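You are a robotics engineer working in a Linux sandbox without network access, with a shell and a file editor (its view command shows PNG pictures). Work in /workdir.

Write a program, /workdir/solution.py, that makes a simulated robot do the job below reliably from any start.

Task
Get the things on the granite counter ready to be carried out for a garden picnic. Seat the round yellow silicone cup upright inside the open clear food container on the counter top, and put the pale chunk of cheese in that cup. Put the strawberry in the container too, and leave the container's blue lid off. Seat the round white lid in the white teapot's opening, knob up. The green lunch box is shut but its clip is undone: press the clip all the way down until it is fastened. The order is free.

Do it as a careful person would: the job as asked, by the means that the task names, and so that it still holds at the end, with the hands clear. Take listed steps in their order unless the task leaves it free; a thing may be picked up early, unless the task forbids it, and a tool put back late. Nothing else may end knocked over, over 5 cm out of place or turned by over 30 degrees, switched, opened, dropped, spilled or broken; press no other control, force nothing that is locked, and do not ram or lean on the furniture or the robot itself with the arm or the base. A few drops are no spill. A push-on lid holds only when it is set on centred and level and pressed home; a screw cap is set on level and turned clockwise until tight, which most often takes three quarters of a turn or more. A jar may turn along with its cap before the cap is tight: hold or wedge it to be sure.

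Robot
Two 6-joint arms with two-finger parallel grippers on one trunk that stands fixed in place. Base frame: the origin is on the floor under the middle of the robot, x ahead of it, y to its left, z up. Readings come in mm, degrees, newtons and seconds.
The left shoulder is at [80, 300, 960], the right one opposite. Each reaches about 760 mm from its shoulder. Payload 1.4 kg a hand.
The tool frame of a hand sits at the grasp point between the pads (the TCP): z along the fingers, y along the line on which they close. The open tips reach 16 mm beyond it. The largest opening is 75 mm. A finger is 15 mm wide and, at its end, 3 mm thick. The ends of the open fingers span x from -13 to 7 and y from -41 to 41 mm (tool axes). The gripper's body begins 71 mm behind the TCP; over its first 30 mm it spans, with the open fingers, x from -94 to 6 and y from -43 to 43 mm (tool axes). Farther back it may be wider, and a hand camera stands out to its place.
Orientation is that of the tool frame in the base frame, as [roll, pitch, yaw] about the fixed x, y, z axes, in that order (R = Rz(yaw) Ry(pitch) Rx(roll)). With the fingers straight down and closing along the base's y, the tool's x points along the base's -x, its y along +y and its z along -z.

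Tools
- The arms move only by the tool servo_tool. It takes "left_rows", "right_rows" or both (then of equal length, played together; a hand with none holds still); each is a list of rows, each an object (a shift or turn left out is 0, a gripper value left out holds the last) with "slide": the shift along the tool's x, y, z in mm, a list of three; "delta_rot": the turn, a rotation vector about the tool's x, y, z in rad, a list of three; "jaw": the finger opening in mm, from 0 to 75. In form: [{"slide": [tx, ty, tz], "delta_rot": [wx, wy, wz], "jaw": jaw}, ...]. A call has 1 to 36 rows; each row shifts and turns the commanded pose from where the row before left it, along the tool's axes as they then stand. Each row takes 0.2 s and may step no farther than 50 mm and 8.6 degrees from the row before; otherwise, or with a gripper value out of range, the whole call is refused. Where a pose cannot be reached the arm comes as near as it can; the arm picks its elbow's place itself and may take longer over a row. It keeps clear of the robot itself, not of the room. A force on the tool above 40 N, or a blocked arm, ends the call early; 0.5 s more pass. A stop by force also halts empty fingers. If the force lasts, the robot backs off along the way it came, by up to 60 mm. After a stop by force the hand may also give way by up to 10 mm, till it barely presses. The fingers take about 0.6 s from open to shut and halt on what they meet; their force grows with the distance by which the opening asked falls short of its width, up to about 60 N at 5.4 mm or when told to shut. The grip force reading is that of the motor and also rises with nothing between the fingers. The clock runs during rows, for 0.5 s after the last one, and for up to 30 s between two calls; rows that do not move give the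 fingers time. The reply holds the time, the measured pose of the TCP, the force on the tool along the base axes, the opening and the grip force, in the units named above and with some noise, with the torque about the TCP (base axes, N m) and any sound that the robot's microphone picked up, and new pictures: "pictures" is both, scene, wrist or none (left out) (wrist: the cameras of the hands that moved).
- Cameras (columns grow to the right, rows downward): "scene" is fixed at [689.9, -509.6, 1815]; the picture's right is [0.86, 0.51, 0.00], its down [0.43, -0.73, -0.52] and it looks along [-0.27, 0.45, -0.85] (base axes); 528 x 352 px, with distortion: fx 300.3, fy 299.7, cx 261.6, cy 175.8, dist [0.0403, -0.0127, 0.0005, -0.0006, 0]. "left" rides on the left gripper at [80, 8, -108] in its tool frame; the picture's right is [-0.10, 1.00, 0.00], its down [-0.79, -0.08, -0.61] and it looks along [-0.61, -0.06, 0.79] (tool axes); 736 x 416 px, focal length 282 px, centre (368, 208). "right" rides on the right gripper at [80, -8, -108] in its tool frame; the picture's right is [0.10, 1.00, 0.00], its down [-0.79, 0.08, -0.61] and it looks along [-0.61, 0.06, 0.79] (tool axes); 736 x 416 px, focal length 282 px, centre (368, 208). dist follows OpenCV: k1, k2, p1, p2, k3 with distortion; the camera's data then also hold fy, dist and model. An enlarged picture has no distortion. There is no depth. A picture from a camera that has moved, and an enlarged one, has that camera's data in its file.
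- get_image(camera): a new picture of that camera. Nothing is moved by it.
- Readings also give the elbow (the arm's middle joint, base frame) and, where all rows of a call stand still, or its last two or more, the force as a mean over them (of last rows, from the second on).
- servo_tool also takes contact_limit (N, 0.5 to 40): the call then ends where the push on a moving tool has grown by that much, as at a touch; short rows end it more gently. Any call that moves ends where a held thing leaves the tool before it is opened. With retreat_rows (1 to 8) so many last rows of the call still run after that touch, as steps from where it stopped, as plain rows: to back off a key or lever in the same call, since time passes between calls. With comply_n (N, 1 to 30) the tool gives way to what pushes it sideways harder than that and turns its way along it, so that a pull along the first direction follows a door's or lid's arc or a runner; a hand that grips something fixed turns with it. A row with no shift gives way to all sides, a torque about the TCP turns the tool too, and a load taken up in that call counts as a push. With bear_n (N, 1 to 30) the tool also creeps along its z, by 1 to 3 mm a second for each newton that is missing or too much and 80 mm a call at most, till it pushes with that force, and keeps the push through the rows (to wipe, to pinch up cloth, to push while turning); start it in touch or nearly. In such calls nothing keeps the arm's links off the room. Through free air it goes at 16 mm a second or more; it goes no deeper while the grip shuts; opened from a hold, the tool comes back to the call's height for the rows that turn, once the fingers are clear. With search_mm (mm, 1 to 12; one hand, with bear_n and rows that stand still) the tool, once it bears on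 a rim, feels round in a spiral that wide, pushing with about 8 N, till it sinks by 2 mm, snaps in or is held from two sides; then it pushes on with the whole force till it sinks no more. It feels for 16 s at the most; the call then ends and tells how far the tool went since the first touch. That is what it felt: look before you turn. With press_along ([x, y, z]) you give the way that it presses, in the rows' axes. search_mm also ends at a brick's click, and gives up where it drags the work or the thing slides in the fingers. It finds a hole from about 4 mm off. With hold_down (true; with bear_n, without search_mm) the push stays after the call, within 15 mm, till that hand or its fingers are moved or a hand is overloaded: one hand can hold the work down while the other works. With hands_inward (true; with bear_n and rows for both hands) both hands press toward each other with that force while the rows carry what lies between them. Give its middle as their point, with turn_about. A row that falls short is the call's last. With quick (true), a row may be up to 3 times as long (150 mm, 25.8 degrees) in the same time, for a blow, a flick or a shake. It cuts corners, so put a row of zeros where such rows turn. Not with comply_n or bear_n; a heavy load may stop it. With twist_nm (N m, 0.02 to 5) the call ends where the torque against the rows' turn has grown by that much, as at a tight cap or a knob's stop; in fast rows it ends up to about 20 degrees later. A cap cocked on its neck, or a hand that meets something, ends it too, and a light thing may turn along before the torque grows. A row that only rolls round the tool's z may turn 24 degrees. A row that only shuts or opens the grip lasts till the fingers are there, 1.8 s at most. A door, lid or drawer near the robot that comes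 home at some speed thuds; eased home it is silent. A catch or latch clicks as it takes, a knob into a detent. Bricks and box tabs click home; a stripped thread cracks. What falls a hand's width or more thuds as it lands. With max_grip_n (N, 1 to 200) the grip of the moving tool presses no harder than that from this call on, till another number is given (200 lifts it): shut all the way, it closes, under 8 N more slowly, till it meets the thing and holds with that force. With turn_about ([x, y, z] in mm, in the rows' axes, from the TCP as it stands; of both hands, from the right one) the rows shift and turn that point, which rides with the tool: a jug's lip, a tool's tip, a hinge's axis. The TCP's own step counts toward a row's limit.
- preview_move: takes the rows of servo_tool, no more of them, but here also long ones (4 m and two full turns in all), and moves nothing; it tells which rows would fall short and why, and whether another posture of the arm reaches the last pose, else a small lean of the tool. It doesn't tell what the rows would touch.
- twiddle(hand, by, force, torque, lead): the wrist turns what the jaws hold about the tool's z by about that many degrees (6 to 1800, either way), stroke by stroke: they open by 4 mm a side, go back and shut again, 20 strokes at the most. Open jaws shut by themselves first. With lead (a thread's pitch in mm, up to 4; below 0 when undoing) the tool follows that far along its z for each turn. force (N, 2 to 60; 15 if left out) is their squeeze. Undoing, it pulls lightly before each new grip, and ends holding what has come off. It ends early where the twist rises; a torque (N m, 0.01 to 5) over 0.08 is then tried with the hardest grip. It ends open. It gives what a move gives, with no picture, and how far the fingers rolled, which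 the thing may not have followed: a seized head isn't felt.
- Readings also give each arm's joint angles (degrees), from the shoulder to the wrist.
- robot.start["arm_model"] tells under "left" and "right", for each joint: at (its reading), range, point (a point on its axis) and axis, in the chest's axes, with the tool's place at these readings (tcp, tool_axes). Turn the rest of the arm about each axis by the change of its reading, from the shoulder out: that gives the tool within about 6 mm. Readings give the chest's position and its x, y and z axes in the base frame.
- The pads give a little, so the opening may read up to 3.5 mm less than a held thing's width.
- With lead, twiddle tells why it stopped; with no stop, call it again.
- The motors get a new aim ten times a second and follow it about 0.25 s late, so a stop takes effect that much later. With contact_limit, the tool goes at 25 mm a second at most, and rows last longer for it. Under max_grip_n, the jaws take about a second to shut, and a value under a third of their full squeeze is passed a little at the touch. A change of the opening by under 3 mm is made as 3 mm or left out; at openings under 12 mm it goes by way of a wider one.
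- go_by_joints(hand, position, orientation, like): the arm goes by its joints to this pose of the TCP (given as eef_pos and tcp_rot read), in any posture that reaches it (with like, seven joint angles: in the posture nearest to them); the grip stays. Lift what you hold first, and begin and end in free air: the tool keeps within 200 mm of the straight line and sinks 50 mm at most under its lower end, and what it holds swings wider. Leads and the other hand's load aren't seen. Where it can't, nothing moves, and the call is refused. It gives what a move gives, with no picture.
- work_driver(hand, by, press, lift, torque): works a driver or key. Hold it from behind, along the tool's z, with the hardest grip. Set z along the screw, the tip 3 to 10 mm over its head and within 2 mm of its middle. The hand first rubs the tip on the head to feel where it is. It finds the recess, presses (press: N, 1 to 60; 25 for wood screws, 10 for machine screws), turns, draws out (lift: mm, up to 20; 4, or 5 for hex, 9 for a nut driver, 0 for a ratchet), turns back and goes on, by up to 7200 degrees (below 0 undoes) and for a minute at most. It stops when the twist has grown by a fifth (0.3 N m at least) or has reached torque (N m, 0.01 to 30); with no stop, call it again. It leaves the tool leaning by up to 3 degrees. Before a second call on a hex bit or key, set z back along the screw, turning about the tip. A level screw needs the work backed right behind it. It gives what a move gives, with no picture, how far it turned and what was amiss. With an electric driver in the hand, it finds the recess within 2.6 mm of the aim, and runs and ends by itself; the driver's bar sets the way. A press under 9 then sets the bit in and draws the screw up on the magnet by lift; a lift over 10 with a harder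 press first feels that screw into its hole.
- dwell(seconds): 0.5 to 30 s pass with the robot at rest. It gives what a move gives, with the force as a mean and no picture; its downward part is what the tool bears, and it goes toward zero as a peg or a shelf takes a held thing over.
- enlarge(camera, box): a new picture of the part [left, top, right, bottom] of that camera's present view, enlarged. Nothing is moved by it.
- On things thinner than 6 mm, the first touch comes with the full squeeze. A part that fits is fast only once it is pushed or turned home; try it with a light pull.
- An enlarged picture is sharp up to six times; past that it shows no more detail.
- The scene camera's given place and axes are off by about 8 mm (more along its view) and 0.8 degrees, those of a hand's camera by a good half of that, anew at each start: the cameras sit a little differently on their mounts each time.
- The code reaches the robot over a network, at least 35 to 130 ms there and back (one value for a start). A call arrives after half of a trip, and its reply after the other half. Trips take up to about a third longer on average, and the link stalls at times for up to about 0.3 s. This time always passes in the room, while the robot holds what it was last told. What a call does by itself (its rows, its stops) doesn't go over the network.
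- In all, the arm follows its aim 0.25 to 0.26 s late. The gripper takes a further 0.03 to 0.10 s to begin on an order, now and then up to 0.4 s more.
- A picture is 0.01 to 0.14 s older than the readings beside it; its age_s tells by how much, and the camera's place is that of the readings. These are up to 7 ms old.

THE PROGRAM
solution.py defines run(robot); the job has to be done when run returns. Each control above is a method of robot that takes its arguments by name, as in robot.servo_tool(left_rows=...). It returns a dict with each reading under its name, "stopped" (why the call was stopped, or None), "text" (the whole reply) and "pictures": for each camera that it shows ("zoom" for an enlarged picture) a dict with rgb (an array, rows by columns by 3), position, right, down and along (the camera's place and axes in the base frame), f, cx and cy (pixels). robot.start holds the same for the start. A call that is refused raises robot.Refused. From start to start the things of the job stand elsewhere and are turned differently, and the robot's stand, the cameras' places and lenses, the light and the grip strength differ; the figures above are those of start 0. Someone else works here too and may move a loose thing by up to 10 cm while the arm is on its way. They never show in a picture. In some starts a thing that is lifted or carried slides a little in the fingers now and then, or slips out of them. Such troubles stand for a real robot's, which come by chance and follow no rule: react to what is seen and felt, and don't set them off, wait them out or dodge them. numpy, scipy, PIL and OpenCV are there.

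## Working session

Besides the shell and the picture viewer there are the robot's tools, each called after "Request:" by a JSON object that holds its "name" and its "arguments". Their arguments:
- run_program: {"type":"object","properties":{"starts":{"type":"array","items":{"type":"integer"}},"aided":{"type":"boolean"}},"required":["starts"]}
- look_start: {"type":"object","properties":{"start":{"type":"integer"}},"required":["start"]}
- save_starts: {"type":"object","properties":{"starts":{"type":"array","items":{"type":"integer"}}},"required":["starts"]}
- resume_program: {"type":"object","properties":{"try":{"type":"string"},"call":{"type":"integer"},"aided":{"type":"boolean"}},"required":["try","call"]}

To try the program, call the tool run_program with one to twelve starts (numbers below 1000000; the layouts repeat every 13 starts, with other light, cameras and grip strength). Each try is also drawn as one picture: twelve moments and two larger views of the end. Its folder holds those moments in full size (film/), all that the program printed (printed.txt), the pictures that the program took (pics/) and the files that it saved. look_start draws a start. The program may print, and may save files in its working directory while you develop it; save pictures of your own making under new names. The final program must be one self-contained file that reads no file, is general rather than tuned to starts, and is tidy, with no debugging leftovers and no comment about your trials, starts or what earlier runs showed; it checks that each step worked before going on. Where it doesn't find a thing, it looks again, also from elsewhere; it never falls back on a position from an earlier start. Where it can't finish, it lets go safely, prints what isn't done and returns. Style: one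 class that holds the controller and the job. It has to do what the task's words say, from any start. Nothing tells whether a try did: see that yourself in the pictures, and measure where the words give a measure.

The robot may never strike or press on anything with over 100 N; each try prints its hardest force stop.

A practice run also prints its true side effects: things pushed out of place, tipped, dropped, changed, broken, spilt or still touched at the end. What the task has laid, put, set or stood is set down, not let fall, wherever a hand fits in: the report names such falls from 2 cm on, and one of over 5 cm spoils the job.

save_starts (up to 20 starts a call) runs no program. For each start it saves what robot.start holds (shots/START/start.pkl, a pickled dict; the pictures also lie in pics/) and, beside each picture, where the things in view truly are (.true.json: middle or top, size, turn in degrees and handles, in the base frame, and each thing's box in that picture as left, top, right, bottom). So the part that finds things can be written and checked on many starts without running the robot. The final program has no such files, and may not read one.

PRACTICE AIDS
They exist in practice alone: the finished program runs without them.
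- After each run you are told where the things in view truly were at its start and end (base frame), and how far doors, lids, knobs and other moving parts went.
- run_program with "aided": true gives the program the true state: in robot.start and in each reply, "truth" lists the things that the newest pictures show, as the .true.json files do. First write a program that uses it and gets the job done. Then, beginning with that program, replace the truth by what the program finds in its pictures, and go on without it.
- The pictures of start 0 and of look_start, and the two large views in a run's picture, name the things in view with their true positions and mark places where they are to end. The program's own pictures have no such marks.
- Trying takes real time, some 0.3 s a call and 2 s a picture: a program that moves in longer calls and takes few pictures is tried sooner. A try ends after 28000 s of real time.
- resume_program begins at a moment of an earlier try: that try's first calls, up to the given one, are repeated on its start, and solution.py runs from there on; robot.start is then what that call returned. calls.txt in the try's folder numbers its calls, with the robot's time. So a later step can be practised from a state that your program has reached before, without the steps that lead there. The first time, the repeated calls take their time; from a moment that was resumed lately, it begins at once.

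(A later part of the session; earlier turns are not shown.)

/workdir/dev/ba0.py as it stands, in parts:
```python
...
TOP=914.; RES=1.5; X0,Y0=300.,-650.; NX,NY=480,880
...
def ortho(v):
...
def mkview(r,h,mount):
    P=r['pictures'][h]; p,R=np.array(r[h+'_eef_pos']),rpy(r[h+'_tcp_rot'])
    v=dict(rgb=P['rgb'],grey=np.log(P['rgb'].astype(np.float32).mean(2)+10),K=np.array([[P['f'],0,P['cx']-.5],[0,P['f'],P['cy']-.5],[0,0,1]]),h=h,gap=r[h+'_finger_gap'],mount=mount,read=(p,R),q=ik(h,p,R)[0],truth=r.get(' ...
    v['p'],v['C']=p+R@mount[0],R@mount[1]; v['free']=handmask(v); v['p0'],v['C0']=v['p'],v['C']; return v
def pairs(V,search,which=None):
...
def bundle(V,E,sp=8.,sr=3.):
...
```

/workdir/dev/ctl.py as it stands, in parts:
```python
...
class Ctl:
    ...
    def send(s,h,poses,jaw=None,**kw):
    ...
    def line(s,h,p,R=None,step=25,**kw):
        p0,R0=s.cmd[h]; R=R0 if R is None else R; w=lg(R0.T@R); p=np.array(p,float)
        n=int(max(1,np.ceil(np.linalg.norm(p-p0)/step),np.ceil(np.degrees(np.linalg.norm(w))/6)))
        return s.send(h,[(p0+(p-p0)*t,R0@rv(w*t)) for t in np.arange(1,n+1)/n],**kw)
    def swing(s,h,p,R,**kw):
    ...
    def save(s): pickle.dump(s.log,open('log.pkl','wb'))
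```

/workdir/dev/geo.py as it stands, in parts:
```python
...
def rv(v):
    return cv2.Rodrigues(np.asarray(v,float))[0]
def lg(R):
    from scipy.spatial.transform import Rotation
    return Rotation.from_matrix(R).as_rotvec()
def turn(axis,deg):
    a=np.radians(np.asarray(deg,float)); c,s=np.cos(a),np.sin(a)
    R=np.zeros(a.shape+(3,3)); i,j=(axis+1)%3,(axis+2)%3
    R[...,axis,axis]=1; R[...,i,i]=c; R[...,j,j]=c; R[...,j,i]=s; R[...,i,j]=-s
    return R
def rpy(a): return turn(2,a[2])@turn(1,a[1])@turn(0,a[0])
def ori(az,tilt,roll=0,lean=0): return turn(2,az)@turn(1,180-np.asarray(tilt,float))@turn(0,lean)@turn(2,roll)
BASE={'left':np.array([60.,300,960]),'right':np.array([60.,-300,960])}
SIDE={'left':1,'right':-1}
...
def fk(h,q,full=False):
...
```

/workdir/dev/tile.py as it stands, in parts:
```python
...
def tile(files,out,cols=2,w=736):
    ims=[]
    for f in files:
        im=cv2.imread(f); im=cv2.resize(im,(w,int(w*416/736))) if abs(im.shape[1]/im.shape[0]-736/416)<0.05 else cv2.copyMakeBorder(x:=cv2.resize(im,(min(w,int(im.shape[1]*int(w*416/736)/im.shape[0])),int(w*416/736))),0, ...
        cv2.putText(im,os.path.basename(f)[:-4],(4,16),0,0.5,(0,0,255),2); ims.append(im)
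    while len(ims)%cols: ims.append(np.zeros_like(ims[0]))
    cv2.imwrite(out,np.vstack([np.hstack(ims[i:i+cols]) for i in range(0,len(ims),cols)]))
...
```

View /workdir/dev/t.png

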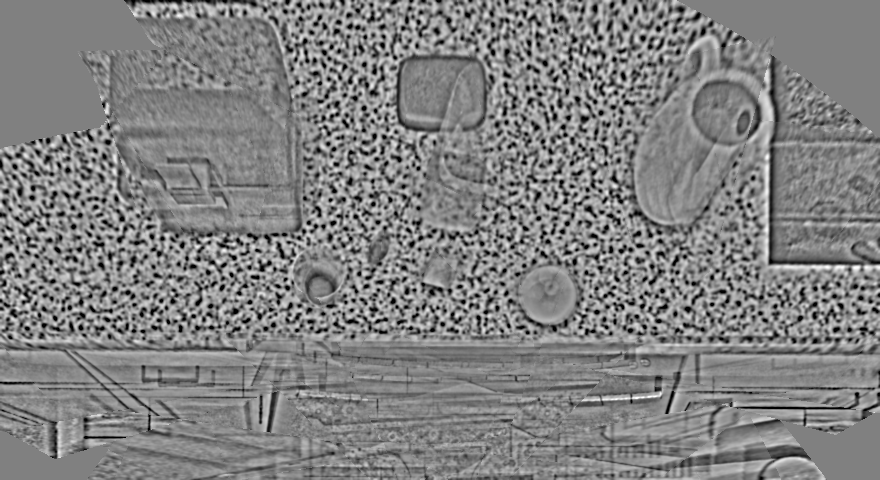

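```bash
cd /workdir/dev; cat > ba1.py <<'E'
from ba0 import *
from scipy import optimize as op
for st in (0,3,9,12):
    V=pickle.load(open(f'ba{st}.pkl','rb')); A=[];B=[]
    for n in('muffin cup','parmesan chunk','strawberry','teapot lid'):
        P=[]
        for v in V:
            t=[a for a in v['truth'] if a['name']==n and 'box' in a]
            if not t: continue
            b=t[0]['box']; c=t[0]['centre']; u=np.array([b[0]+b[2],b[1]+b[3]])/2-.5
            if min(b[:2])<2 or b[2]>733 or v['free'][b[1]:b[3],b[0]:b[2]].min()==0: continue
            d=v['C']@np.linalg.solve(v['K'],[*u,1]); P.append((v['p']+d*(c[2]-v['p'][2])/d[2])[:2])
        A.append(np.median(P,0)); B.append(c[:2])
    A=np.array(A)@[1,1j];B=np.array(B)@[1,1j]
    k=np.linalg.lstsq(np.c_[A-A.mean(),np.ones(4)],B-A.mean(),rcond=None)[0]
    print('start',st,'scale %.4f rot %.2f'%(abs(k[0]),np.degrees(np.angle(k[0]))),'shift',np.round(k[1],1),'res',np.abs(k[0]*(A-A.mean())+k[1]-(B-A.mean())))
    for v in V:
        z=(v['p'][:2]@[1,1j]-A.mean())*k[0]+k[1]+A.mean(); p=np.array([z.real,z.imag,TOP+(v['p'][2]-TOP)*abs(k[0])]); C=turn(2,np.degrees(np.angle(k[0])))@v['C']
        R=C@v['mount'][1].T; p=p-R@v['mount'][0]; q=v['q']
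        def r(d):
            a,b=fk(v['h'],q+d); return np.r_[a-p,200*lg(b@R.T)]
        o=op.least_squares(r,np.zeros(6))
        if st in(0,12): print(v['h'][0],q.round(),'dp',turn(2,-q[0])@(p-v['read'][0]),'dR',turn(2,-q[0])@np.degrees(lg(R@v['read'][1].T)),'dq',o.x)
E
python3 ba1.py
```

```text
numpy/_core/fromnumeric.py:3860: RuntimeWarning: Mean of empty slice.
  return _methods._mean(a, axis=axis, dtype=dtype,
numpy/_core/_methods.py:144: RuntimeWarning: invalid value encountered in scalar divide
  ret = ret.dtype.type(ret / rcount)
Traceback (most recent call last):
  File "/workdir/dev/ba1.py", line 13, in <module>
    A.append(np.median(P,0)); B.append(c[:2])
                                       ^
NameError: name 'c' is not defined
```

```bash
cd /workdir/dev; python3 - <<'E'
import pickle,json
V=pickle.load(open('ba0.pkl','rb')); print(str(V[0]['truth'])[:500]); print([ [k for k in a] for a in V[0]['truth']][:3])
E
ls ../runs/005_start0/pics | head -20 | tr '\n' ' '; cat ../runs/005_start0/pics/008_left.json
```

```text
[{'name': 'muffin cup', 'centre': [577.0, 217.0, 930.0], 'size': [68.0, 68.0, 31.0], 'yaw': -76.0, 'tilt': 0, 'foot_top_z': [914.0, 945.0]}, {'name': 'food container', 'centre': [566.0, 98.0, 943.0], 'size': [128.0, 102.0, 57.0], 'yaw': -165.0, 'tilt': 0, 'foot_top_z': [914.0, 971.0]}, {'name': 'parmesan chunk', 'centre': [406.0, 77.0, 927.0], 'size': [38.0, 32.0, 26.0], 'yaw': -130.0, 'tilt': 0, 'foot_top_z': [914.0, 940.0]}, {'name': 'strawberry', 'centre': [430.0, 295.0, 928.0], 'size': [29.0
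[['name', 'centre', 'size', 'yaw', 'tilt', 'foot_top_z'], ['name', 'centre', 'size', 'yaw', 'tilt', 'foot_top_z'], ['name', 'centre', 'size', 'yaw', 'tilt', 'foot_top_z']]
000_left.json 000_left.png 000_right.json 000_right.png 000_scene.json 000_scene.png 006_left.json 006_left.png 007_left.json 007_left.png 009_left.json 009_left.png 010_left.json 010_left.png 011_left.json 011_left.png 012_left.json 012_left.png 014_left.json 014_left.png cat: ../runs/005_start0/pics/008_left.json: No such file or directory
```

```bash
cd /workdir
cat > solution.py <<'E'
import sys
sys.path.insert(0,'/workdir/dev')
from ctl import *
V=[(-5,12,62,86,0,0),(-30,15,52,86,0,0),(-15,25,25,75,0,90),(-10,25,25,75,0,-90),(-25,32,42,80,0,0)]
def run(robot):
    c=Ctl(robot)
    for h,y in(('left',300),('right',-300)):
        c.line(h,[300,y,1010],ori(0,5))
        s=SIDE[h]; c.swing(h,*fk(h,np.array([20,5,70,86,0,0])*[s,1,1,1,s,s]))
    for h in BASE:
        s=SIDE[h]
        for i,q in enumerate(V):
            P=fk(h,np.array(q)*[s,1,1,1,s,s])
            if i==0:
                c.swing(h,*P,jaw=75,pictures='wrist'); c.send(h,[c.cmd[h]]*4,jaw=14,pictures='wrist')
            else: c.swing(h,*P,pictures='wrist')
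        c.swing(h,*fk(h,np.array([20,5,70,86,0,0])*[s,1,1,1,s,s]))
    c.save()
E
cd dev; python3 -c "
from geo import *
print(fk('left',(-25,32,42,80,0,0))[0])"
```

```text
[ 462.96923236  112.09236095 1073.77909204]
```

Request:
{"name": "run_program", "arguments": {"starts": [1,2,4,5,6,7,8,10,11,13,16,25]}}

```text
start 1: the program ran to its end; ended at 50 s after 18 calls; force stops 0; side effects: none; picture: runs/006_start1/film.png
truly, at the start (base frame, mm): muffin cup middle [635.0, 82.0, 930.0], turned -5.0 degrees; food container middle [617.0, -63.0, 943.0], turned 173.0 degrees; parmesan chunk middle [506.0, -62.0, 927.0], turned 11.0 degrees; strawberry middle [440.0, 66.0, 928.0], turned -36.0 degrees; teapot lid middle [515.0, -283.0, 934.0], turned -9.0 degrees; teapot middle [749.0, -286.0, 973.0], turned -57.0 degrees; lunch box clip middle [539.0, 252.0, 976.0], turned to 90.0 degrees (shut 0.0, open 90.0); dishwasher start button middle [426.0, -575.0, 835.0], slid to -0.0 (shut 0.0, open 3.0); lunch box middle [626.0, 252.0, 936.0], turned -90.0 degrees; lunch box lid middle [627.0, 254.0, 982.0], turned to -0.0 degrees (shut 0.0, open 105.0); narrow cabinet drawer middle [631.0, 137.0, 775.0], slid to 0.0 (shut 0.0, open 400.0); dishwasher door middle [455.0, -372.0, 489.0], turned to 0.0 degrees (shut 0.0, open 88.0)
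truly, at the end (base frame, mm): muffin cup middle [635.0, 82.0, 930.0], turned -5.0 degrees; food container middle [617.0, -63.0, 943.0], turned 173.0 degrees; parmesan chunk middle [506.0, -62.0, 927.0], turned 11.0 degrees; strawberry middle [440.0, 66.0, 928.0], turned -36.0 degrees; teapot lid middle [515.0, -283.0, 934.0], turned -9.0 degrees; teapot middle [749.0, -286.0, 973.0], turned -57.0 degrees; lunch box clip middle [539.0, 252.0, 976.0], turned to 90.0 degrees (shut 0.0, open 90.0); dishwasher start button middle [426.0, -575.0, 835.0], slid to -0.0 (shut 0.0, open 3.0); lunch box lid middle [627.0, 254.0, 982.0], turned to -0.0 degrees (shut 0.0, open 105.0); lunch box middle [626.0, 252.0, 936.0], turned -90.0 degrees
truly, parts that move: lunch box clip turns from 0 (shut) to 90 (open) degrees: 90 at the start, 90 to 90 on the way, 90 at the end; dishwasher start button slides from 0 (shut) to 3 (open) mm: -0 at the start, -0 to -0 on the way, -0 at the end; lunch box lid turns from 0 (shut) to 105 (open) degrees: -0 at the start, -0 to -0 on the way, -0 at the end; narrow cabinet drawer slides from 0 (shut) to 400 (open) mm: 0 at the start, 0 to 0 on the way, 0 at the end; dishwasher door turns from 0 (shut) to 88 (open) degrees: 0 at the start, 0 to 0 on the way, 0 at the end; toaster cancel button slides from 0 (shut) to 3 (open) mm: -0 at the start, -0 to -0 on the way, -0 at the end; toaster dial turns from 0 (shut) to 240 (open) degrees: 120 at the start, 120 to 120 on the way, 120 at the end

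start 2: the program ran to its end; ended at 50 s after 18 calls; force stops 0; side effects: none; picture: runs/006_start2/film.png
truly, at the start (base frame, mm): muffin cup middle [481.0, 166.0, 930.0], turned -85.0 degrees; food container middle [579.0, -34.0, 943.0], turned 7.0 degrees; parmesan chunk middle [436.0, -98.0, 927.0], turned -79.0 degrees; strawberry middle [559.0, 67.0, 928.0], turned 6.0 degrees; teapot lid middle [467.0, -288.0, 934.0], turned 110.0 degrees; teapot middle [752.0, -237.0, 973.0], turned 20.0 degrees; lunch box clip middle [539.0, 264.0, 976.0], turned to 90.0 degrees (shut 0.0, open 90.0); dishwasher start button middle [426.0, -475.0, 835.0], slid to -0.0 (shut 0.0, open 3.0); lunch box middle [626.0, 264.0, 936.0], turned -90.0 degrees; lunch box lid middle [627.0, 266.0, 982.0], turned to -0.0 degrees (shut 0.0, open 105.0); narrow cabinet drawer middle [631.0, 237.0, 775.0], slid to 0.0 (shut 0.0, open 400.0); dishwasher door middle [455.0, -272.0, 489.0], turned to 0.0 degrees (shut 0.0, open 88.0)
truly, at the end (base frame, mm): muffin cup middle [481.0, 166.0, 930.0], turned -85.0 degrees; food container middle [579.0, -34.0, 943.0], turned 7.0 degrees; parmesan chunk middle [436.0, -98.0, 927.0], turned -79.0 degrees; strawberry middle [559.0, 67.0, 928.0], turned 6.0 degrees; teapot lid middle [467.0, -288.0, 934.0], turned 110.0 degrees; teapot middle [752.0, -237.0, 973.0], turned 20.0 degrees; lunch box clip middle [539.0, 264.0, 976.0], turned to 90.0 degrees (shut 0.0, open 90.0); dishwasher start button middle [426.0, -475.0, 835.0], slid to -0.0 (shut 0.0, open 3.0); lunch box lid middle [627.0, 266.0, 982.0], turned to -0.0 degrees (shut 0.0, open 105.0); lunch box middle [626.0, 264.0, 936.0], turned -90.0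 degrees
truly, parts that move: lunch box clip turns from 0 (shut) to 90 (open) degrees: 90 at the start, 90 to 90 on the way, 90 at the end; dishwasher start button slides from 0 (shut) to 3 (open) mm: -0 at the start, -0 to -0 on the way, -0 at the end; lunch box lid turns from 0 (shut) to 105 (open) degrees: -0 at the start, -0 to -0 on the way, -0 at the end; narrow cabinet drawer slides from 0 (shut) to 400 (open) mm: 0 at the start, 0 to 0 on the way, 0 at the end; dishwasher door turns from 0 (shut) to 88 (open) degrees: 0 at the start, 0 to 0 on the way, 0 at the end; toaster cancel button slides from 0 (shut) to 3 (open) mm: -0 at the start, -0 to -0 on the way, -0 at the end

start 4: the program ran to its end; ended at 49 s after 18 calls; force stops 0; side effects: none; picture: runs/006_start4/film.png
truly, at the start (base frame, mm): muffin cup middle [490.0, 100.0, 930.0], turned 100.0 degrees; food container middle [619.0, -80.0, 943.0], turned -85.0 degrees; parmesan chunk middle [432.0, -13.0, 927.0], turned 89.0 degrees; strawberry middle [509.0, -24.0, 928.0], turned 119.0 degrees; teapot lid middle [470.0, -195.0, 934.0], turned -55.0 degrees; teapot middle [698.0, -313.0, 973.0], turned -114.0 degrees; lunch box clip middle [539.0, 234.0, 976.0], turned to 90.0 degrees (shut 0.0, open 90.0); dishwasher start button middle [426.0, -475.0, 835.0], slid to -0.0 (shut 0.0, open 3.0); lunch box middle [626.0, 234.0, 936.0], turned -90.0 degrees; lunch box lid middle [627.0, 236.0, 982.0], turned to -0.0 degrees (shut 0.0, open 105.0); narrow cabinet drawer middle [631.0, 237.0, 775.0], slid to 0.0 (shut 0.0, open 400.0); dishwasher door middle [455.0, -272.0, 489.0], turned to 0.0 degrees (shut 0.0, open 88.0)
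truly, at the end (base frame, mm): muffin cup middle [490.0, 100.0, 930.0], turned 100.0 degrees; food container middle [619.0, -80.0, 943.0], turned -85.0 degrees; parmesan chunk middle [432.0, -13.0, 927.0], turned 89.0 degrees; strawberry middle [509.0, -24.0, 928.0], turned 119.0 degrees; teapot lid middle [470.0, -195.0, 934.0], turned -55.0 degrees; teapot middle [698.0, -313.0, 973.0], turned -114.0 degrees; lunch box clip middle [539.0, 234.0, 976.0], turned to 90.0 degrees (shut 0.0, open 90.0); dishwasher start button middle [426.0, -475.0, 835.0], slid to -0.0 (shut 0.0, open 3.0); lunch box lid middle [627.0, 236.0, 982.0], turned to -0.0 degrees (shut 0.0, open 105.0); lunch box middle [626.0, 234.0, 936.0], turned -90.0 degrees
truly, parts that move: lunch box clip turns from 0 (shut) to 90 (open) degrees: 90 at the start, 90 to 90 on the way, 90 at the end; dishwasher start button slides from 0 (shut) to 3 (open) mm: -0 at the start, -0 to -0 on the way, -0 at the end; lunch box lid turns from 0 (shut) to 105 (open) degrees: -0 at the start, -0 to -0 on the way, -0 at the end; narrow cabinet drawer slides from 0 (shut) to 400 (open) mm: 0 at the start, 0 to 0 on the way, 0 at the end; dishwasher door turns from 0 (shut) to 88 (open) degrees: 0 at the start, 0 to 0 on the way, 0 at the end; toaster cancel button slides from 0 (shut) to 3 (open) mm: -0 at the start, -0 to -0 on the way, -0 at the end

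start 5: the program ran to its end; ended at 48 s after 18 calls; force stops 0; side effects: none; picture: runs/006_start5/film.png
truly, at the start (base frame, mm): muffin cup middle [650.0, 190.0, 930.0], turned 46.0 degrees; food container middle [616.0, 47.0, 943.0], turned -161.0 degrees; parmesan chunk middle [454.0, 131.0, 927.0], turned -176.0 degrees; strawberry middle [453.0, 232.0, 928.0], turned -64.0 degrees; teapot lid middle [507.0, -127.0, 934.0], turned -154.0 degrees; teapot middle [650.0, -166.0, 973.0], turned -90.0 degrees; lunch box clip middle [539.0, 370.0, 976.0], turned to 90.0 degrees (shut 0.0, open 90.0); dishwasher start button middle [426.0, -325.0, 835.0], slid to -0.0 (shut 0.0, open 3.0); lunch box middle [626.0, 370.0, 936.0], turned -90.0 degrees; lunch box lid middle [627.0, 372.0, 982.0], turned to -0.0 degrees (shut 0.0, open 105.0); narrow cabinet drawer middle [631.0, 387.0, 775.0], slid to 0.0 (shut 0.0, open 400.0)
truly, at the end (base frame, mm): muffin cup middle [650.0, 190.0, 930.0], turned 46.0 degrees; food container middle [616.0, 47.0, 943.0], turned -161.0 degrees; parmesan chunk middle [454.0, 131.0, 927.0], turned -176.0 degrees; strawberry middle [453.0, 232.0, 928.0], turned -64.0 degrees; teapot lid middle [507.0, -127.0, 934.0], turned -154.0 degrees; teapot middle [650.0, -166.0, 973.0], turned -90.0 degrees; lunch box clip middle [539.0, 370.0, 976.0], turned to 90.0 degrees (shut 0.0, open 90.0); dishwasher start button middle [426.0, -325.0, 835.0], slid to -0.0 (shut 0.0, open 3.0); lunch box lid middle [627.0, 372.0, 982.0], turned to -0.0 degrees (shut 0.0, open 105.0); lunch box middle [626.0, 370.0, 936.0], turned -90.0 degrees; narrow cabinet drawer middle [631.0, 387.0, 775.0], slid to 0.0 (shut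 0.0, open 400.0)
truly, parts that move: lunch box clip turns from 0 (shut) to 90 (open) degrees: 90 at the start, 90 to 90 on the way, 90 at the end; dishwasher start button slides from 0 (shut) to 3 (open) mm: -0 at the start, -0 to -0 on the way, -0 at the end; lunch box lid turns from 0 (shut) to 105 (open) degrees: -0 at the start, -0 to -0 on the way, -0 at the end; narrow cabinet drawer slides from 0 (shut) to 400 (open) mm: 0 at the start, 0 to 0 on the way, 0 at the end

start 6: the program ran to its end; ended at 50 s after 18 calls; force stops 0; side effects: none; picture: runs/006_start6/film.png
truly, at the start (base frame, mm): muffin cup middle [601.0, 159.0, 930.0], turned 20.0 degrees; food container middle [552.0, 43.0, 943.0], turned -8.0 degrees; parmesan chunk middle [415.0, 53.0, 927.0], turned 166.0 degrees; strawberry middle [408.0, 195.0, 928.0], turned -22.0 degrees; teapot lid middle [467.0, -99.0, 934.0], turned 7.0 degrees; teapot middle [682.0, -249.0, 973.0], turned 25.0 degrees; lunch box clip middle [489.0, 367.0, 976.0], turned to 90.0 degrees (shut 0.0, open 90.0); dishwasher start button middle [376.0, -325.0, 835.0], slid to -0.0 (shut 0.0, open 3.0); lunch box middle [576.0, 367.0, 936.0], turned -90.0 degrees; lunch box lid middle [577.0, 369.0, 982.0], turned to -0.0 degrees (shut 0.0, open 105.0); narrow cabinet drawer middle [581.0, 387.0, 775.0], slid to 0.0 (shut 0.0, open 400.0); dishwasher door middle [405.0, -122.0, 489.0], turned to 0.0 degrees (shut 0.0, open 88.0)
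truly, at the end (base frame, mm): muffin cup middle [601.0, 159.0, 930.0], turned 20.0 degrees; food container middle [552.0, 43.0, 943.0], turned -8.0 degrees; parmesan chunk middle [415.0, 53.0, 927.0], turned 166.0 degrees; strawberry middle [408.0, 195.0, 928.0], turned -22.0 degrees; teapot lid middle [467.0, -99.0, 934.0], turned 7.0 degrees; teapot middle [682.0, -249.0, 973.0], turned 25.0 degrees; lunch box clip middle [489.0, 367.0, 976.0], turned to 90.0 degrees (shut 0.0, open 90.0); lunch box lid middle [577.0, 369.0, 982.0], turned to -0.0 degrees (shut 0.0, open 105.0); lunch box middle [576.0, 367.0, 936.0], turned -90.0 degrees
truly, parts that move: lunch box clip turns from 0 (shut) to 90 (open) degrees: 90 at the start, 90 to 90 on the way, 90 at the end; dishwasher start button slides from 0 (shut) to 3 (open) mm: -0 at the start, -0 to -0 on the way, -0 at the end; lunch box lid turns from 0 (shut) to 105 (open) degrees: -0 at the start, -0 to -0 on the way, -0 at the end; narrow cabinet drawer slides from 0 (shut) to 400 (open) mm: 0 at the start, 0 to 0 on the way, 0 at the end; dishwasher door turns from 0 (shut) to 88 (open) degrees: 0 at the start, 0 to 0 on the way, 0 at the end

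start 7: the program ran to its end; ended at 49 s after 18 calls; force stops 0; side effects: none; picture: runs/006_start7/film.png
truly, at the start (base frame, mm): muffin cup middle [557.0, 131.0, 930.0], turned -97.0 degrees; food container middle [550.0, -13.0, 943.0], turned -90.0 degrees; parmesan chunk middle [451.0, -68.0, 927.0], turned 146.0 degrees; strawberry middle [409.0, 111.0, 928.0], turned 90.0 degrees; teapot lid middle [452.0, -312.0, 934.0], turned 179.0 degrees; teapot middle [646.0, -264.0, 973.0], turned -55.0 degrees; lunch box clip middle [489.0, 297.0, 976.0], turned to 90.0 degrees (shut 0.0, open 90.0); dishwasher start button middle [376.0, -275.0, 835.0], slid to -0.0 (shut 0.0, open 3.0); lunch box middle [576.0, 297.0, 936.0], turned -90.0 degrees; lunch box lid middle [577.0, 299.0, 982.0], turned to -0.0 degrees (shut 0.0, open 105.0); narrow cabinet drawer middle [581.0, 437.0, 775.0], slid to 0.0 (shut 0.0, open 400.0); carrot end middle [580.0, -560.0, 706.0], turned 10.0 degrees
truly, at the end (base frame, mm): muffin cup middle [557.0, 131.0, 930.0], turned -97.0 degrees; food container middle [550.0, -13.0, 943.0], turned -90.0 degrees; parmesan chunk middle [451.0, -68.0, 927.0], turned 146.0 degrees; strawberry middle [409.0, 111.0, 928.0], turned 90.0 degrees; teapot lid middle [452.0, -312.0, 934.0], turned 179.0 degrees; teapot middle [646.0, -264.0, 973.0], turned -55.0 degrees; lunch box clip middle [489.0, 297.0, 976.0], turned to 90.0 degrees (shut 0.0, open 90.0); lunch box lid middle [577.0, 299.0, 982.0], turned to -0.0 degrees (shut 0.0, open 105.0); lunch box middle [576.0, 297.0, 936.0], turned -90.0 degrees
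truly, parts that move: lunch box clip turns from 0 (shut) to 90 (open) degrees: 90 at the start, 90 to 90 on the way, 90 at the end; dishwasher start button slides from 0 (shut) to 3 (open) mm: -0 at the start, -0 to -0 on the way, -0 at the end; lunch box lid turns from 0 (shut) to 105 (open) degrees: -0 at the start, -0 to -0 on the way, -0 at the end; narrow cabinet drawer slides from 0 (shut) to 400 (open) mm: 0 at the start, 0 to 0 on the way, 0 at the end

start 8: the program ran to its end; ended at 49 s after 18 calls; force stops 0; side effects: none; picture: runs/006_start8/film.png
truly, at the start (base frame, mm): muffin cup middle [537.0, 102.0, 930.0], turned -162.0 degrees; food container middle [544.0, -44.0, 943.0], turned -4.0 degrees; parmesan chunk middle [404.0, 82.0, 927.0], turned 52.0 degrees; strawberry middle [426.0, 133.0, 928.0], turned 108.0 degrees; teapot lid middle [504.0, -328.0, 934.0], turned -173.0 degrees; teapot middle [686.0, -284.0, 973.0], turned -62.0 degrees; lunch box clip middle [489.0, 291.0, 976.0], turned to 90.0 degrees (shut 0.0, open 90.0); dishwasher start button middle [376.0, -525.0, 835.0], slid to -0.0 (shut 0.0, open 3.0); lunch box middle [576.0, 291.0, 936.0], turned -90.0 degrees; lunch box lid middle [577.0, 293.0, 982.0], turned to -0.0 degrees (shut 0.0, open 105.0); narrow cabinet drawer middle [581.0, 187.0, 775.0], slid to 0.0 (shut 0.0, open 400.0); dishwasher door middle [405.0, -322.0, 489.0], turned to 0.0 degrees (shut 0.0, open 88.0)
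truly, at the end (base frame, mm): muffin cup middle [537.0, 102.0, 930.0], turned -162.0 degrees; food container middle [544.0, -44.0, 943.0], turned -4.0 degrees; parmesan chunk middle [404.0, 82.0, 927.0], turned 52.0 degrees; strawberry middle [426.0, 133.0, 928.0], turned 108.0 degrees; teapot lid middle [504.0, -328.0, 934.0], turned -173.0 degrees; teapot middle [686.0, -284.0, 973.0], turned -62.0 degrees; lunch box clip middle [489.0, 291.0, 976.0], turned to 90.0 degrees (shut 0.0, open 90.0); lunch box lid middle [577.0, 293.0, 982.0], turned to -0.0 degrees (shut 0.0, open 105.0); dishwasher start button middle [376.0, -525.0, 835.0], slid to -0.0 (shut 0.0, open 3.0); lunch box middle [576.0, 291.0, 936.0], turned -90.0 degrees; toaster dial middle [610.0, 669.0, 961.0], turned to 120.0 degrees (shut 0.0, open 240.0); toaster lever middle [705.0, 635.0, 1023.0], slid to -0.0 (shut 0.0, open 60.0); narrow cabinet drawer middle [581.0, 187.0, 775.0], slid to 0.0 (shut 0.0, open 400.0)
truly, parts that move: lunch box clip turns from 0 (shut) to 90 (open) degrees: 90 at the start, 90 to 90 on the way, 90 at the end; dishwasher start button slides from 0 (shut) to 3 (open) mm: -0 at the start, -0 to -0 on the way, -0 at the end; lunch box lid turns from 0 (shut) to 105 (open) degrees: -0 at the start, -0 to -0 on the way, -0 at the end; narrow cabinet drawer slides from 0 (shut) to 400 (open) mm: 0 at the start, 0 to 0 on the way, 0 at the end; dishwasher door turns from 0 (shut) to 88 (open) degrees: 0 at the start, 0 to 0 on the way, 0 at the end; toaster dial turns from 0 (shut) to 240 (open) degrees: 120 at the start, 120 to 120 on the way, 120 at the end; toaster lever slides from 0 (shut) to 60 (open) mm: -0 at the start, -0 to -0 on the way, -0 at the end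; toaster cancel button slides from 0 (shut) to 3 (open) mm: -0 at the start, -0 to -0 on the way, -0 at the end

start 10: the program ran to its end; ended at 50 s after 18 calls; force stops 0; side effects: none; picture: runs/006_start10/film.png
truly, at the start (base frame, mm): muffin cup middle [566.0, 143.0, 930.0], turned -14.0 degrees; food container middle [533.0, 28.0, 943.0], turned 4.0 degrees; parmesan chunk middle [417.0, 89.0, 927.0], turned 14.0 degrees; strawberry middle [426.0, 211.0, 928.0], turned 43.0 degrees; teapot lid middle [461.0, -122.0, 934.0], turned -74.0 degrees; teapot middle [676.0, -324.0, 973.0], turned -158.0 degrees; lunch box clip middle [489.0, 321.0, 976.0], turned to 90.0 degrees (shut 0.0, open 90.0); lunch box middle [576.0, 321.0, 936.0], turned -90.0 degrees; lunch box lid middle [577.0, 323.0, 982.0], turned to -0.0 degrees (shut 0.0, open 105.0); narrow cabinet drawer middle [581.0, 487.0, 775.0], slid to 0.0 (shut 0.0, open 400.0)
truly, at the end (base frame, mm): muffin cup middle [566.0, 143.0, 930.0], turned -14.0 degrees; food container middle [533.0, 28.0, 943.0], turned 4.0 degrees; parmesan chunk middle [417.0, 89.0, 927.0], turned 14.0 degrees; strawberry middle [426.0, 211.0, 928.0], turned 43.0 degrees; teapot lid middle [461.0, -122.0, 934.0], turned -74.0 degrees; teapot middle [676.0, -324.0, 973.0], turned -158.0 degrees; lunch box clip middle [489.0, 321.0, 976.0], turned to 90.0 degrees (shut 0.0, open 90.0); lunch box lid middle [577.0, 323.0, 982.0], turned to -0.0 degrees (shut 0.0, open 105.0); lunch box middle [576.0, 321.0, 936.0], turned -90.0 degrees
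truly, parts that move: lunch box clip turns from 0 (shut) to 90 (open) degrees: 90 at the start, 90 to 90 on the way, 90 at the end; lunch box lid turns from 0 (shut) to 105 (open) degrees: -0 at the start, -0 to -0 on the way, -0 at the end; narrow cabinet drawer slides from 0 (shut) to 400 (open) mm: 0 at the start, 0 to 0 on the way, 0 at the end; dishwasher start button slides from 0 (shut) to 3 (open) mm: -0 at the start, -0 to -0 on the way, -0 at the end

start 11: the program ran to its end; ended at 50 s after 18 calls; force stops 0; side effects: none; picture: runs/006_start11/film.png
truly, at the start (base frame, mm): muffin cup middle [516.0, 189.0, 930.0], turned -91.0 degrees; food container middle [576.0, 64.0, 943.0], turned -79.0 degrees; parmesan chunk middle [526.0, -71.0, 927.0], turned 74.0 degrees; strawberry middle [412.0, 180.0, 928.0], turned -48.0 degrees; teapot lid middle [420.0, -165.0, 934.0], turned 12.0 degrees; teapot middle [694.0, -266.0, 973.0], turned -162.0 degrees; lunch box clip middle [489.0, 360.0, 976.0], turned to 90.0 degrees (shut 0.0, open 90.0); dishwasher start button middle [376.0, -325.0, 835.0], slid to -0.0 (shut 0.0, open 3.0); lunch box middle [576.0, 360.0, 936.0], turned -90.0 degrees; lunch box lid middle [577.0, 362.0, 982.0], turned to -0.0 degrees (shut 0.0, open 105.0); narrow cabinet drawer middle [581.0, 387.0, 775.0], slid to 0.0 (shut 0.0, open 400.0); dishwasher door middle [405.0, -122.0, 489.0], turned to 0.0 degrees (shut 0.0, open 88.0)
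truly, at the end (base frame, mm): muffin cup middle [516.0, 189.0, 930.0], turned -91.0 degrees; food container middle [576.0, 64.0, 943.0], turned -79.0 degrees; parmesan chunk middle [526.0, -71.0, 927.0], turned 74.0 degrees; strawberry middle [412.0, 180.0, 928.0], turned -48.0 degrees; teapot lid middle [420.0, -165.0, 934.0], turned 12.0 degrees; teapot middle [694.0, -266.0, 973.0], turned -162.0 degrees; lunch box clip middle [489.0, 360.0, 976.0], turned to 90.0 degrees (shut 0.0, open 90.0); lunch box lid middle [577.0, 362.0, 982.0], turned to -0.0 degrees (shut 0.0, open 105.0); lunch box middle [576.0, 360.0, 936.0], turned -90.0 degrees
truly, parts that move: lunch box clip turns from 0 (shut) to 90 (open) degrees: 90 at the start, 90 to 90 on the way, 90 at the end; dishwasher start button slides from 0 (shut) to 3 (open) mm: -0 at the start, -0 to -0 on the way, -0 at the end; lunch box lid turns from 0 (shut) to 105 (open) degrees: -0 at the start, -0 to -0 on the way, -0 at the end; narrow cabinet drawer slides from 0 (shut) to 400 (open) mm: 0 at the start, 0 to 0 on the way, 0 at the end; dishwasher door turns from 0 (shut) to 88 (open) degrees: 0 at the start, 0 to 0 on the way, 0 at the end; double wall cupboard right door turns from 0 (shut) to 105 (open) degrees: 0 at the start, 0 to 0 on the way, 0 at the end

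start 13: the program ran to its end; ended at 49 s after 18 calls; force stops 0; side effects: none; picture: runs/006_start13/film.png
truly, at the start (base frame, mm): muffin cup middle [577.0, 217.0, 930.0], turned -76.0 degrees; food container middle [566.0, 98.0, 943.0], turned -165.0 degrees; parmesan chunk middle [406.0, 77.0, 927.0], turned -130.0 degrees; strawberry middle [430.0, 295.0, 928.0], turned 155.0 degrees; teapot lid middle [408.0, -32.0, 934.0], turned -101.0 degrees; teapot middle [615.0, -295.0, 973.0], turned 179.0 degrees; lunch box clip middle [489.0, 383.0, 976.0], turned to 90.0 degrees (shut 0.0, open 90.0); dishwasher start button middle [376.0, -325.0, 835.0], slid to -0.0 (shut 0.0, open 3.0); lunch box middle [576.0, 383.0, 936.0], turned -90.0 degrees; lunch box lid middle [577.0, 385.0, 982.0], turned to -0.0 degrees (shut 0.0, open 105.0); narrow cabinet drawer middle [581.0, 387.0, 775.0], slid to 0.0 (shut 0.0, open 400.0); dishwasher door middle [405.0, -122.0, 489.0], turned to 0.0 degrees (shut 0.0, open 88.0)
truly, at the end (base frame, mm): muffin cup middle [577.0, 217.0, 930.0], turned -76.0 degrees; food container middle [566.0, 98.0, 943.0], turned -165.0 degrees; parmesan chunk middle [406.0, 77.0, 927.0], turned -130.0 degrees; strawberry middle [430.0, 295.0, 928.0], turned 155.0 degrees; teapot lid middle [408.0, -32.0, 934.0], turned -101.0 degrees; teapot middle [615.0, -295.0, 973.0], turned 179.0 degrees; lunch box clip middle [489.0, 383.0, 976.0], turned to 90.0 degrees (shut 0.0, open 90.0); lunch box lid middle [577.0, 385.0, 982.0], turned to -0.0 degrees (shut 0.0, open 105.0); lunch box middle [576.0, 383.0, 936.0], turned -90.0 degrees; narrow cabinet drawer middle [581.0, 387.0, 775.0], slid to 0.0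 (shut 0.0, open 400.0)
truly, parts that move: lunch box clip turns from 0 (shut) to 90 (open) degrees: 90 at the start, 90 to 90 on the way, 90 at the end; dishwasher start button slides from 0 (shut) to 3 (open) mm: -0 at the start, -0 to -0 on the way, -0 at the end; lunch box lid turns from 0 (shut) to 105 (open) degrees: -0 at the start, -0 to -0 on the way, -0 at the end; narrow cabinet drawer slides from 0 (shut) to 400 (open) mm: 0 at the start, 0 to 0 on the way, 0 at the end; dishwasher door turns from 0 (shut) to 88 (open) degrees: 0 at the start, 0 to 0 on the way, 0 at the end

start 16: the program ran to its end; ended at 48 s after 18 calls; force stops 0; side effects: none; picture: runs/006_start16/film.png
truly, at the start (base frame, mm): muffin cup middle [531.0, 244.0, 930.0], turned -18.0 degrees; food container middle [662.0, 124.0, 943.0], turned 115.0 degrees; parmesan chunk middle [520.0, 51.0, 927.0], turned -31.0 degrees; strawberry middle [467.0, 134.0, 928.0], turned 0.0 degrees; teapot lid middle [419.0, -221.0, 934.0], turned -2.0 degrees; teapot middle [679.0, -236.0, 973.0], turned -53.0 degrees; lunch box clip middle [591.0, 360.0, 976.0], turned to 90.0 degrees (shut 0.0, open 90.0); dishwasher start button middle [326.0, -275.0, 835.0], slid to -0.0 (shut 0.0, open 3.0); narrow cabinet drawer middle [531.0, 437.0, 775.0], slid to 0.0 (shut 0.0, open 400.0); lunch box lid middle [679.0, 362.0, 982.0], turned to -0.0 degrees (shut 0.0, open 105.0); lunch box middle [678.0, 360.0, 936.0], turned -90.0 degrees
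truly, at the end (base frame, mm): muffin cup middle [531.0, 244.0, 930.0], turned -18.0 degrees; food container middle [662.0, 124.0, 943.0], turned 115.0 degrees; parmesan chunk middle [520.0, 51.0, 927.0], turned -31.0 degrees; strawberry middle [467.0, 134.0, 928.0], turned 0.0 degrees; teapot lid middle [419.0, -221.0, 934.0], turned -2.0 degrees; teapot middle [679.0, -236.0, 973.0], turned -53.0 degrees; lunch box clip middle [591.0, 360.0, 976.0], turned to 90.0 degrees (shut 0.0, open 90.0); lunch box lid middle [679.0, 362.0, 982.0], turned to -0.0 degrees (shut 0.0, open 105.0); lunch box middle [678.0, 360.0, 936.0], turned -90.0 degrees
truly, parts that move: lunch box clip turns from 0 (shut) to 90 (open) degrees: 90 at the start, 90 to 90 on the way, 90 at the end; dishwasher start button slides from 0 (shut) to 3 (open) mm: -0 at the start, -0 to -0 on the way, -0 at the end; narrow cabinet drawer slides from 0 (shut) to 400 (open) mm: 0 at the start, 0 to 0 on the way, 0 at the end; lunch box lid turns from 0 (shut) to 105 (open) degrees: -0 at the start, -0 to -0 on the way, -0 at the end; garbage disposal switch turns from -24 (shut) to 24 (open) degrees: -24 at the start, -24 to -24 on the way, -24 at the end

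start 25: the program ran to its end; ended at 49 s after 18 calls; force stops 0; side effects: none; picture: runs/006_start25/film.png
truly, at the start (base frame, mm): muffin cup middle [577.0, 188.0, 930.0], turned 142.0 degrees; food container middle [726.0, -9.0, 943.0], turned -11.0 degrees; parmesan chunk middle [602.0, 15.0, 927.0], turned 77.0 degrees; strawberry middle [629.0, 105.0, 928.0], turned -16.0 degrees; teapot lid middle [570.0, -153.0, 934.0], turned 100.0 degrees; teapot middle [721.0, -330.0, 973.0], turned 4.0 degrees; lunch box clip middle [639.0, 319.0, 976.0], turned to 90.0 degrees (shut 0.0, open 90.0); dishwasher start button middle [526.0, -275.0, 835.0], slid to -0.0 (shut 0.0, open 3.0); lunch box middle [726.0, 319.0, 936.0], turned -90.0 degrees; lunch box lid middle [727.0, 321.0, 982.0], turned to -0.0 degrees (shut 0.0, open 105.0); narrow cabinet drawer middle [731.0, 437.0, 775.0], slid to 0.0 (shut 0.0, open 400.0)
truly, at the end (base frame, mm): muffin cup middle [577.0, 188.0, 930.0], turned 142.0 degrees; food container middle [726.0, -9.0, 943.0], turned -11.0 degrees; parmesan chunk middle [602.0, 15.0, 927.0], turned 77.0 degrees; strawberry middle [629.0, 105.0, 928.0], turned -16.0 degrees; teapot lid middle [570.0, -153.0, 934.0], turned 100.0 degrees; teapot middle [721.0, -330.0, 973.0], turned 4.0 degrees; lunch box clip middle [639.0, 319.0, 976.0], turned to 90.0 degrees (shut 0.0, open 90.0); dishwasher start button middle [526.0, -275.0, 835.0], slid to -0.0 (shut 0.0, open 3.0); lunch box lid middle [727.0, 321.0, 982.0], turned to -0.0 degrees (shut 0.0, open 105.0); lunch box middle [726.0, 319.0, 936.0], turned -90.0 degrees
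truly, parts that move: lunch box clip turns from 0 (shut) to 90 (open) degrees: 90 at the start, 90 to 90 on the way, 90 at the end; dishwasher start button slides from 0 (shut) to 3 (open) mm: -0 at the start, -0 to -0 on the way, -0 at the end; lunch box lid turns from 0 (shut) to 105 (open) degrees: -0 at the start, -0 to -0 on the way, -0 at the end; narrow cabinet drawer slides from 0 (shut) to 400 (open) mm: 0 at the start, 0 to 0 on the way, 0 at the end
```

```bash
cd /workdir
cd dev; cat > mount.py <<'E'
from geo import *
from scipy import ndimage as ni, optimize as op
def finger_edges(gap):
    z=np.linspace(14,-45,30); x=np.linspace(-4,-40,20)
    outer=np.c_[6.3+0*z,gap/2+np.interp(-z,[-16,-8,0,10,20,30,40,46],[2.5,4,5.5,7.3,11.5,15.8,20.1,22.6]),z]
    inner=np.c_[x,gap/2-.7-x*.052,np.interp(-x,[4,10,20,30,40],[14.9,10.4,1.6,-10.9,-23])]
    tip=np.array([[6.5,gap/2+.8,16],[6.5,gap/2+1.2,16]])
    parts=[(outer,1),(tip,0)]+[(inner,-1)]*(gap>30)
    return [(c*[1,s,1],k*s) for s in(1,-1) for c,k in parts]
def samp(G,u): return ni.map_coordinates(G,[u[...,1],u[...,0]],order=1,mode='nearest')
def calibrate(h,replies):
    r=replies[0]; P=r['pictures'][h]; R=rpy(r[h+'_tcp_rot']); C0=rv(lg(R.T@np.array([P['right'],P['down'],P['along']]).T))
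    t0=np.array([80,8*SIDE[h],-108.]); f=P['f']; c=np.array([P['cx'],P['cy']])-.5
    def proj(X,m):
        d=((X-t0)@C0-m[...,:3])@rv(m.reshape(-1,6)[0,3:]/100); return d[...,:2]/d[...,2:]*f+c
    S=[]
    for r in replies:
        X=[];N=[]
        for e,k in finger_edges(r[h+'_finger_gap']):
            t=np.gradient(proj(e,np.zeros(6)),axis=0); n=np.c_[t[:,1],-t[:,0]]/np.linalg.norm(t,axis=1)[:,None]
            X.append(e); N.append(n*np.sign(n[:,:1])*k if k else n*0+[0,-1])
        S.append((np.vstack(X),np.vstack(N),cv2.GaussianBlur(np.sqrt(r['pictures'][h]['rgb'].max(2).astype(np.float32)),(0,0),.7)))
    g=np.arange(-12,12.1,.6); best=(-1e9,)
    for dz in np.arange(-24,25,1.5):
        M=np.zeros((len(g)**2,1,6)); M[:,0,0]=np.repeat(g,len(g)); M[:,0,1]=np.tile(g,len(g)); M[:,0,2]=dz; sc=0
        for X,N,G in S:
            u=proj(X[::2],M); sc=sc+np.clip(samp(G,u+2*N[::2])-samp(G,u-2*N[::2]),-1,2).mean(1)
        if sc.max()>best[0]: best=(sc.max(),M[sc.argmax(),0])
    m=best[1]
    for rad in(4,2,2):
        obs=[]
        for X,N,G in S:
            t=np.arange(-rad,rad+.01,.1); U=proj(X,m); u=U[:,None]+N[:,None]*t[:,None]
            e=samp(G**2,u+.7*N[:,None])-samp(G**2,u-.7*N[:,None]); i=e.argmax(1); ok=(e.max(1)>8)&(i>0)&(i<len(t)-1)
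            obs.append((X[ok],(U+N*t[i][:,None])[ok],N[ok]))
        o=op.least_squares(lambda m:np.concatenate([((proj(X,m)-U)*N).sum(1) for X,U,N in obs]+[m[:3]/8,m[3:]/1.]),m,loss='soft_l1',f_scale=.4); m=o.x
    return (t0+C0@m[:3],C0@rv(m[3:]/100)),m,np.median(np.abs(o.fun))
E
cat > ba2.py <<'E'
from ba0 import *
from mount import calibrate
import glob
for st in map(int,sys.argv[1:]):
    log=pickle.load(open(glob.glob(f'../runs/00[56]_start{st}/log.pkl')[0],'rb')); V=[]; t=time.time()
    for h in BASE:
        L=[r for r in log[1:] if h in r.get('pictures',{})]
        M,m,e=calibrate(h,L[:2]); print(st,h,m,round(e,2),end=' ')
        V+=[mkview(r,h,M) for r in L[1 if len(L)==6 else 2:]]
    for v in V: ortho(v)
    for search in (60,25,5):
        E=pairs(V,search); m=bundle(V,E)
        for v in V: ortho(v)
    print('|',round(m,2),min([int(sum(len(e[2]) for e in E if k in e[:2])) for k in range(len(V))]),round(time.time()-t))
    for v in V: v['o']=v['o'].astype(np.float16); v['w']=v['w'].astype(np.float16); del v['grey']
    pickle.dump(V,open(f'ba{st}.pkl','wb'))
E
export OMP_NUM_THREADS=1 OPENBLAS_NUM_THREADS=1; python3 ba2.py 0 3 9 12 1 2 4 > a.txt & python3 ba2.py 5 6 7 8 10 11 13 16 25 > b.txt; wait; cat a.txt b.txt; df -h /workdir | tail -1
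```

```text
0 left [ 0.2 -1.4  6.1 -0.3 -0.1  0.1] 0.17 0 right [ 4.1  0.2 -8.9  0.1 -0.1  0.2] 0.11 | 0.1 410 17
3 left [-0.9 -0.4  3.9 -0.3  0.2  1.2] 0.11 3 right [ 2.5 -1.7  0.6 -1.3  0.6  0.4] 0.18 | 0.07 624 15
9 left [ 4.1  2.6  4.2 -0.5  0.5  0.5] 0.19 9 right [-1.6 -7.  -5.1 -0.  -0.  -0. ] 0.2 | 0.13 409 16
12 left [-4.9 -1.2 -2.3 -0.3  0.6  0.4] 0.15 12 right [-6.5 -2.8  6.8 -0.1  0.3  0.1] 0.17 | 0.13 648 14
1 left [ 0.4 -2.4  4.4 -1.3 -0.1 -0.5] 0.2 1 right [ 5.1 -5.8 -3.3 -0.3 -0.4 -0.5] 0.2 | 0.12 377 5
2 left [ 2.5 -1.2 16.2 -1.3  0.4  0.6] 0.21 2 right [ 2.7 -1.  -1.8 -0.6 -0.4 -0.2] 0.13 | 0.12 351 5
4 left [-2.4  2.4 -4.5 -0.8  0.3  0.2] 0.19 4 right [-5.2  0.1 -1.5 -0.8 -0.3  0. ] 0.19 | 0.12 373 5
5 left [ 3.4 -1.7  7.2 -1.3 -0.4 -1.4] 0.19 5 right [-0.3  2.1  7.7 -0.7 -0.3  0. ] 0.19 | 0.1 480 8
6 left [-2.9 -3.7  9.5 -0.6  0.4  0.9] 0.21 6 right [ 2.7 -1.9 -0.7 -1.2 -0.6  0.6] 0.18 | 0.13 522 7
7 left [-1.3 -0.4  3.9 -0.8  0.1  0.2] 0.13 7 right [-6.8  2.2  2.5 -0.6 -0.6 -0.9] 0.19 | 0.12 401 4
8 left [-4.5 -4.5  4.4 -0.6  0.7  0.5] 0.19 8 right [-2.3  1.  -0.7 -0.9  0.3 -0.5] 0.2 | 0.12 391 6
10 left [ 1.6 -5.7 -2.3 -0.2  0.5 -0.4] 0.19 10 right [-1.7  0.8 -6.7 -0.6 -0.  -0.2] 0.19 | 0.11 548 9
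11 left [-1.2 -0.8  5.8  0.   0.6 -0.6] 0.19 11 right [ 0.1  0.1 -9.1 -0.6 -0.2 -0.1] 0.19 | 0.1 445 8
13 left [ 6.  -0.4 -7.4 -1.   0.8 -0.7] 0.19 13 right [ 4.6  1.2 -0.5 -1.7  0.1 -0.8] 0.18 | 0.1 589 7
16 left [ 0.6  0.6 -4.  -0.6  0.   0.3] 0.19 16 right [-0.9 -2.5  2.2 -0.4 -0.9 -1.2] 0.2 | 0.09 508 7
25 left [ 0.3 -1.4 -1.  -1.2 -0.3  0.2] 0.2 25 right [-1.1 -2.5 -4.4 -0.4 -0.5 -0.3] 0.16 | 0.15 452 6
/dev/vda        252G  2.5G   79G   4% /
```

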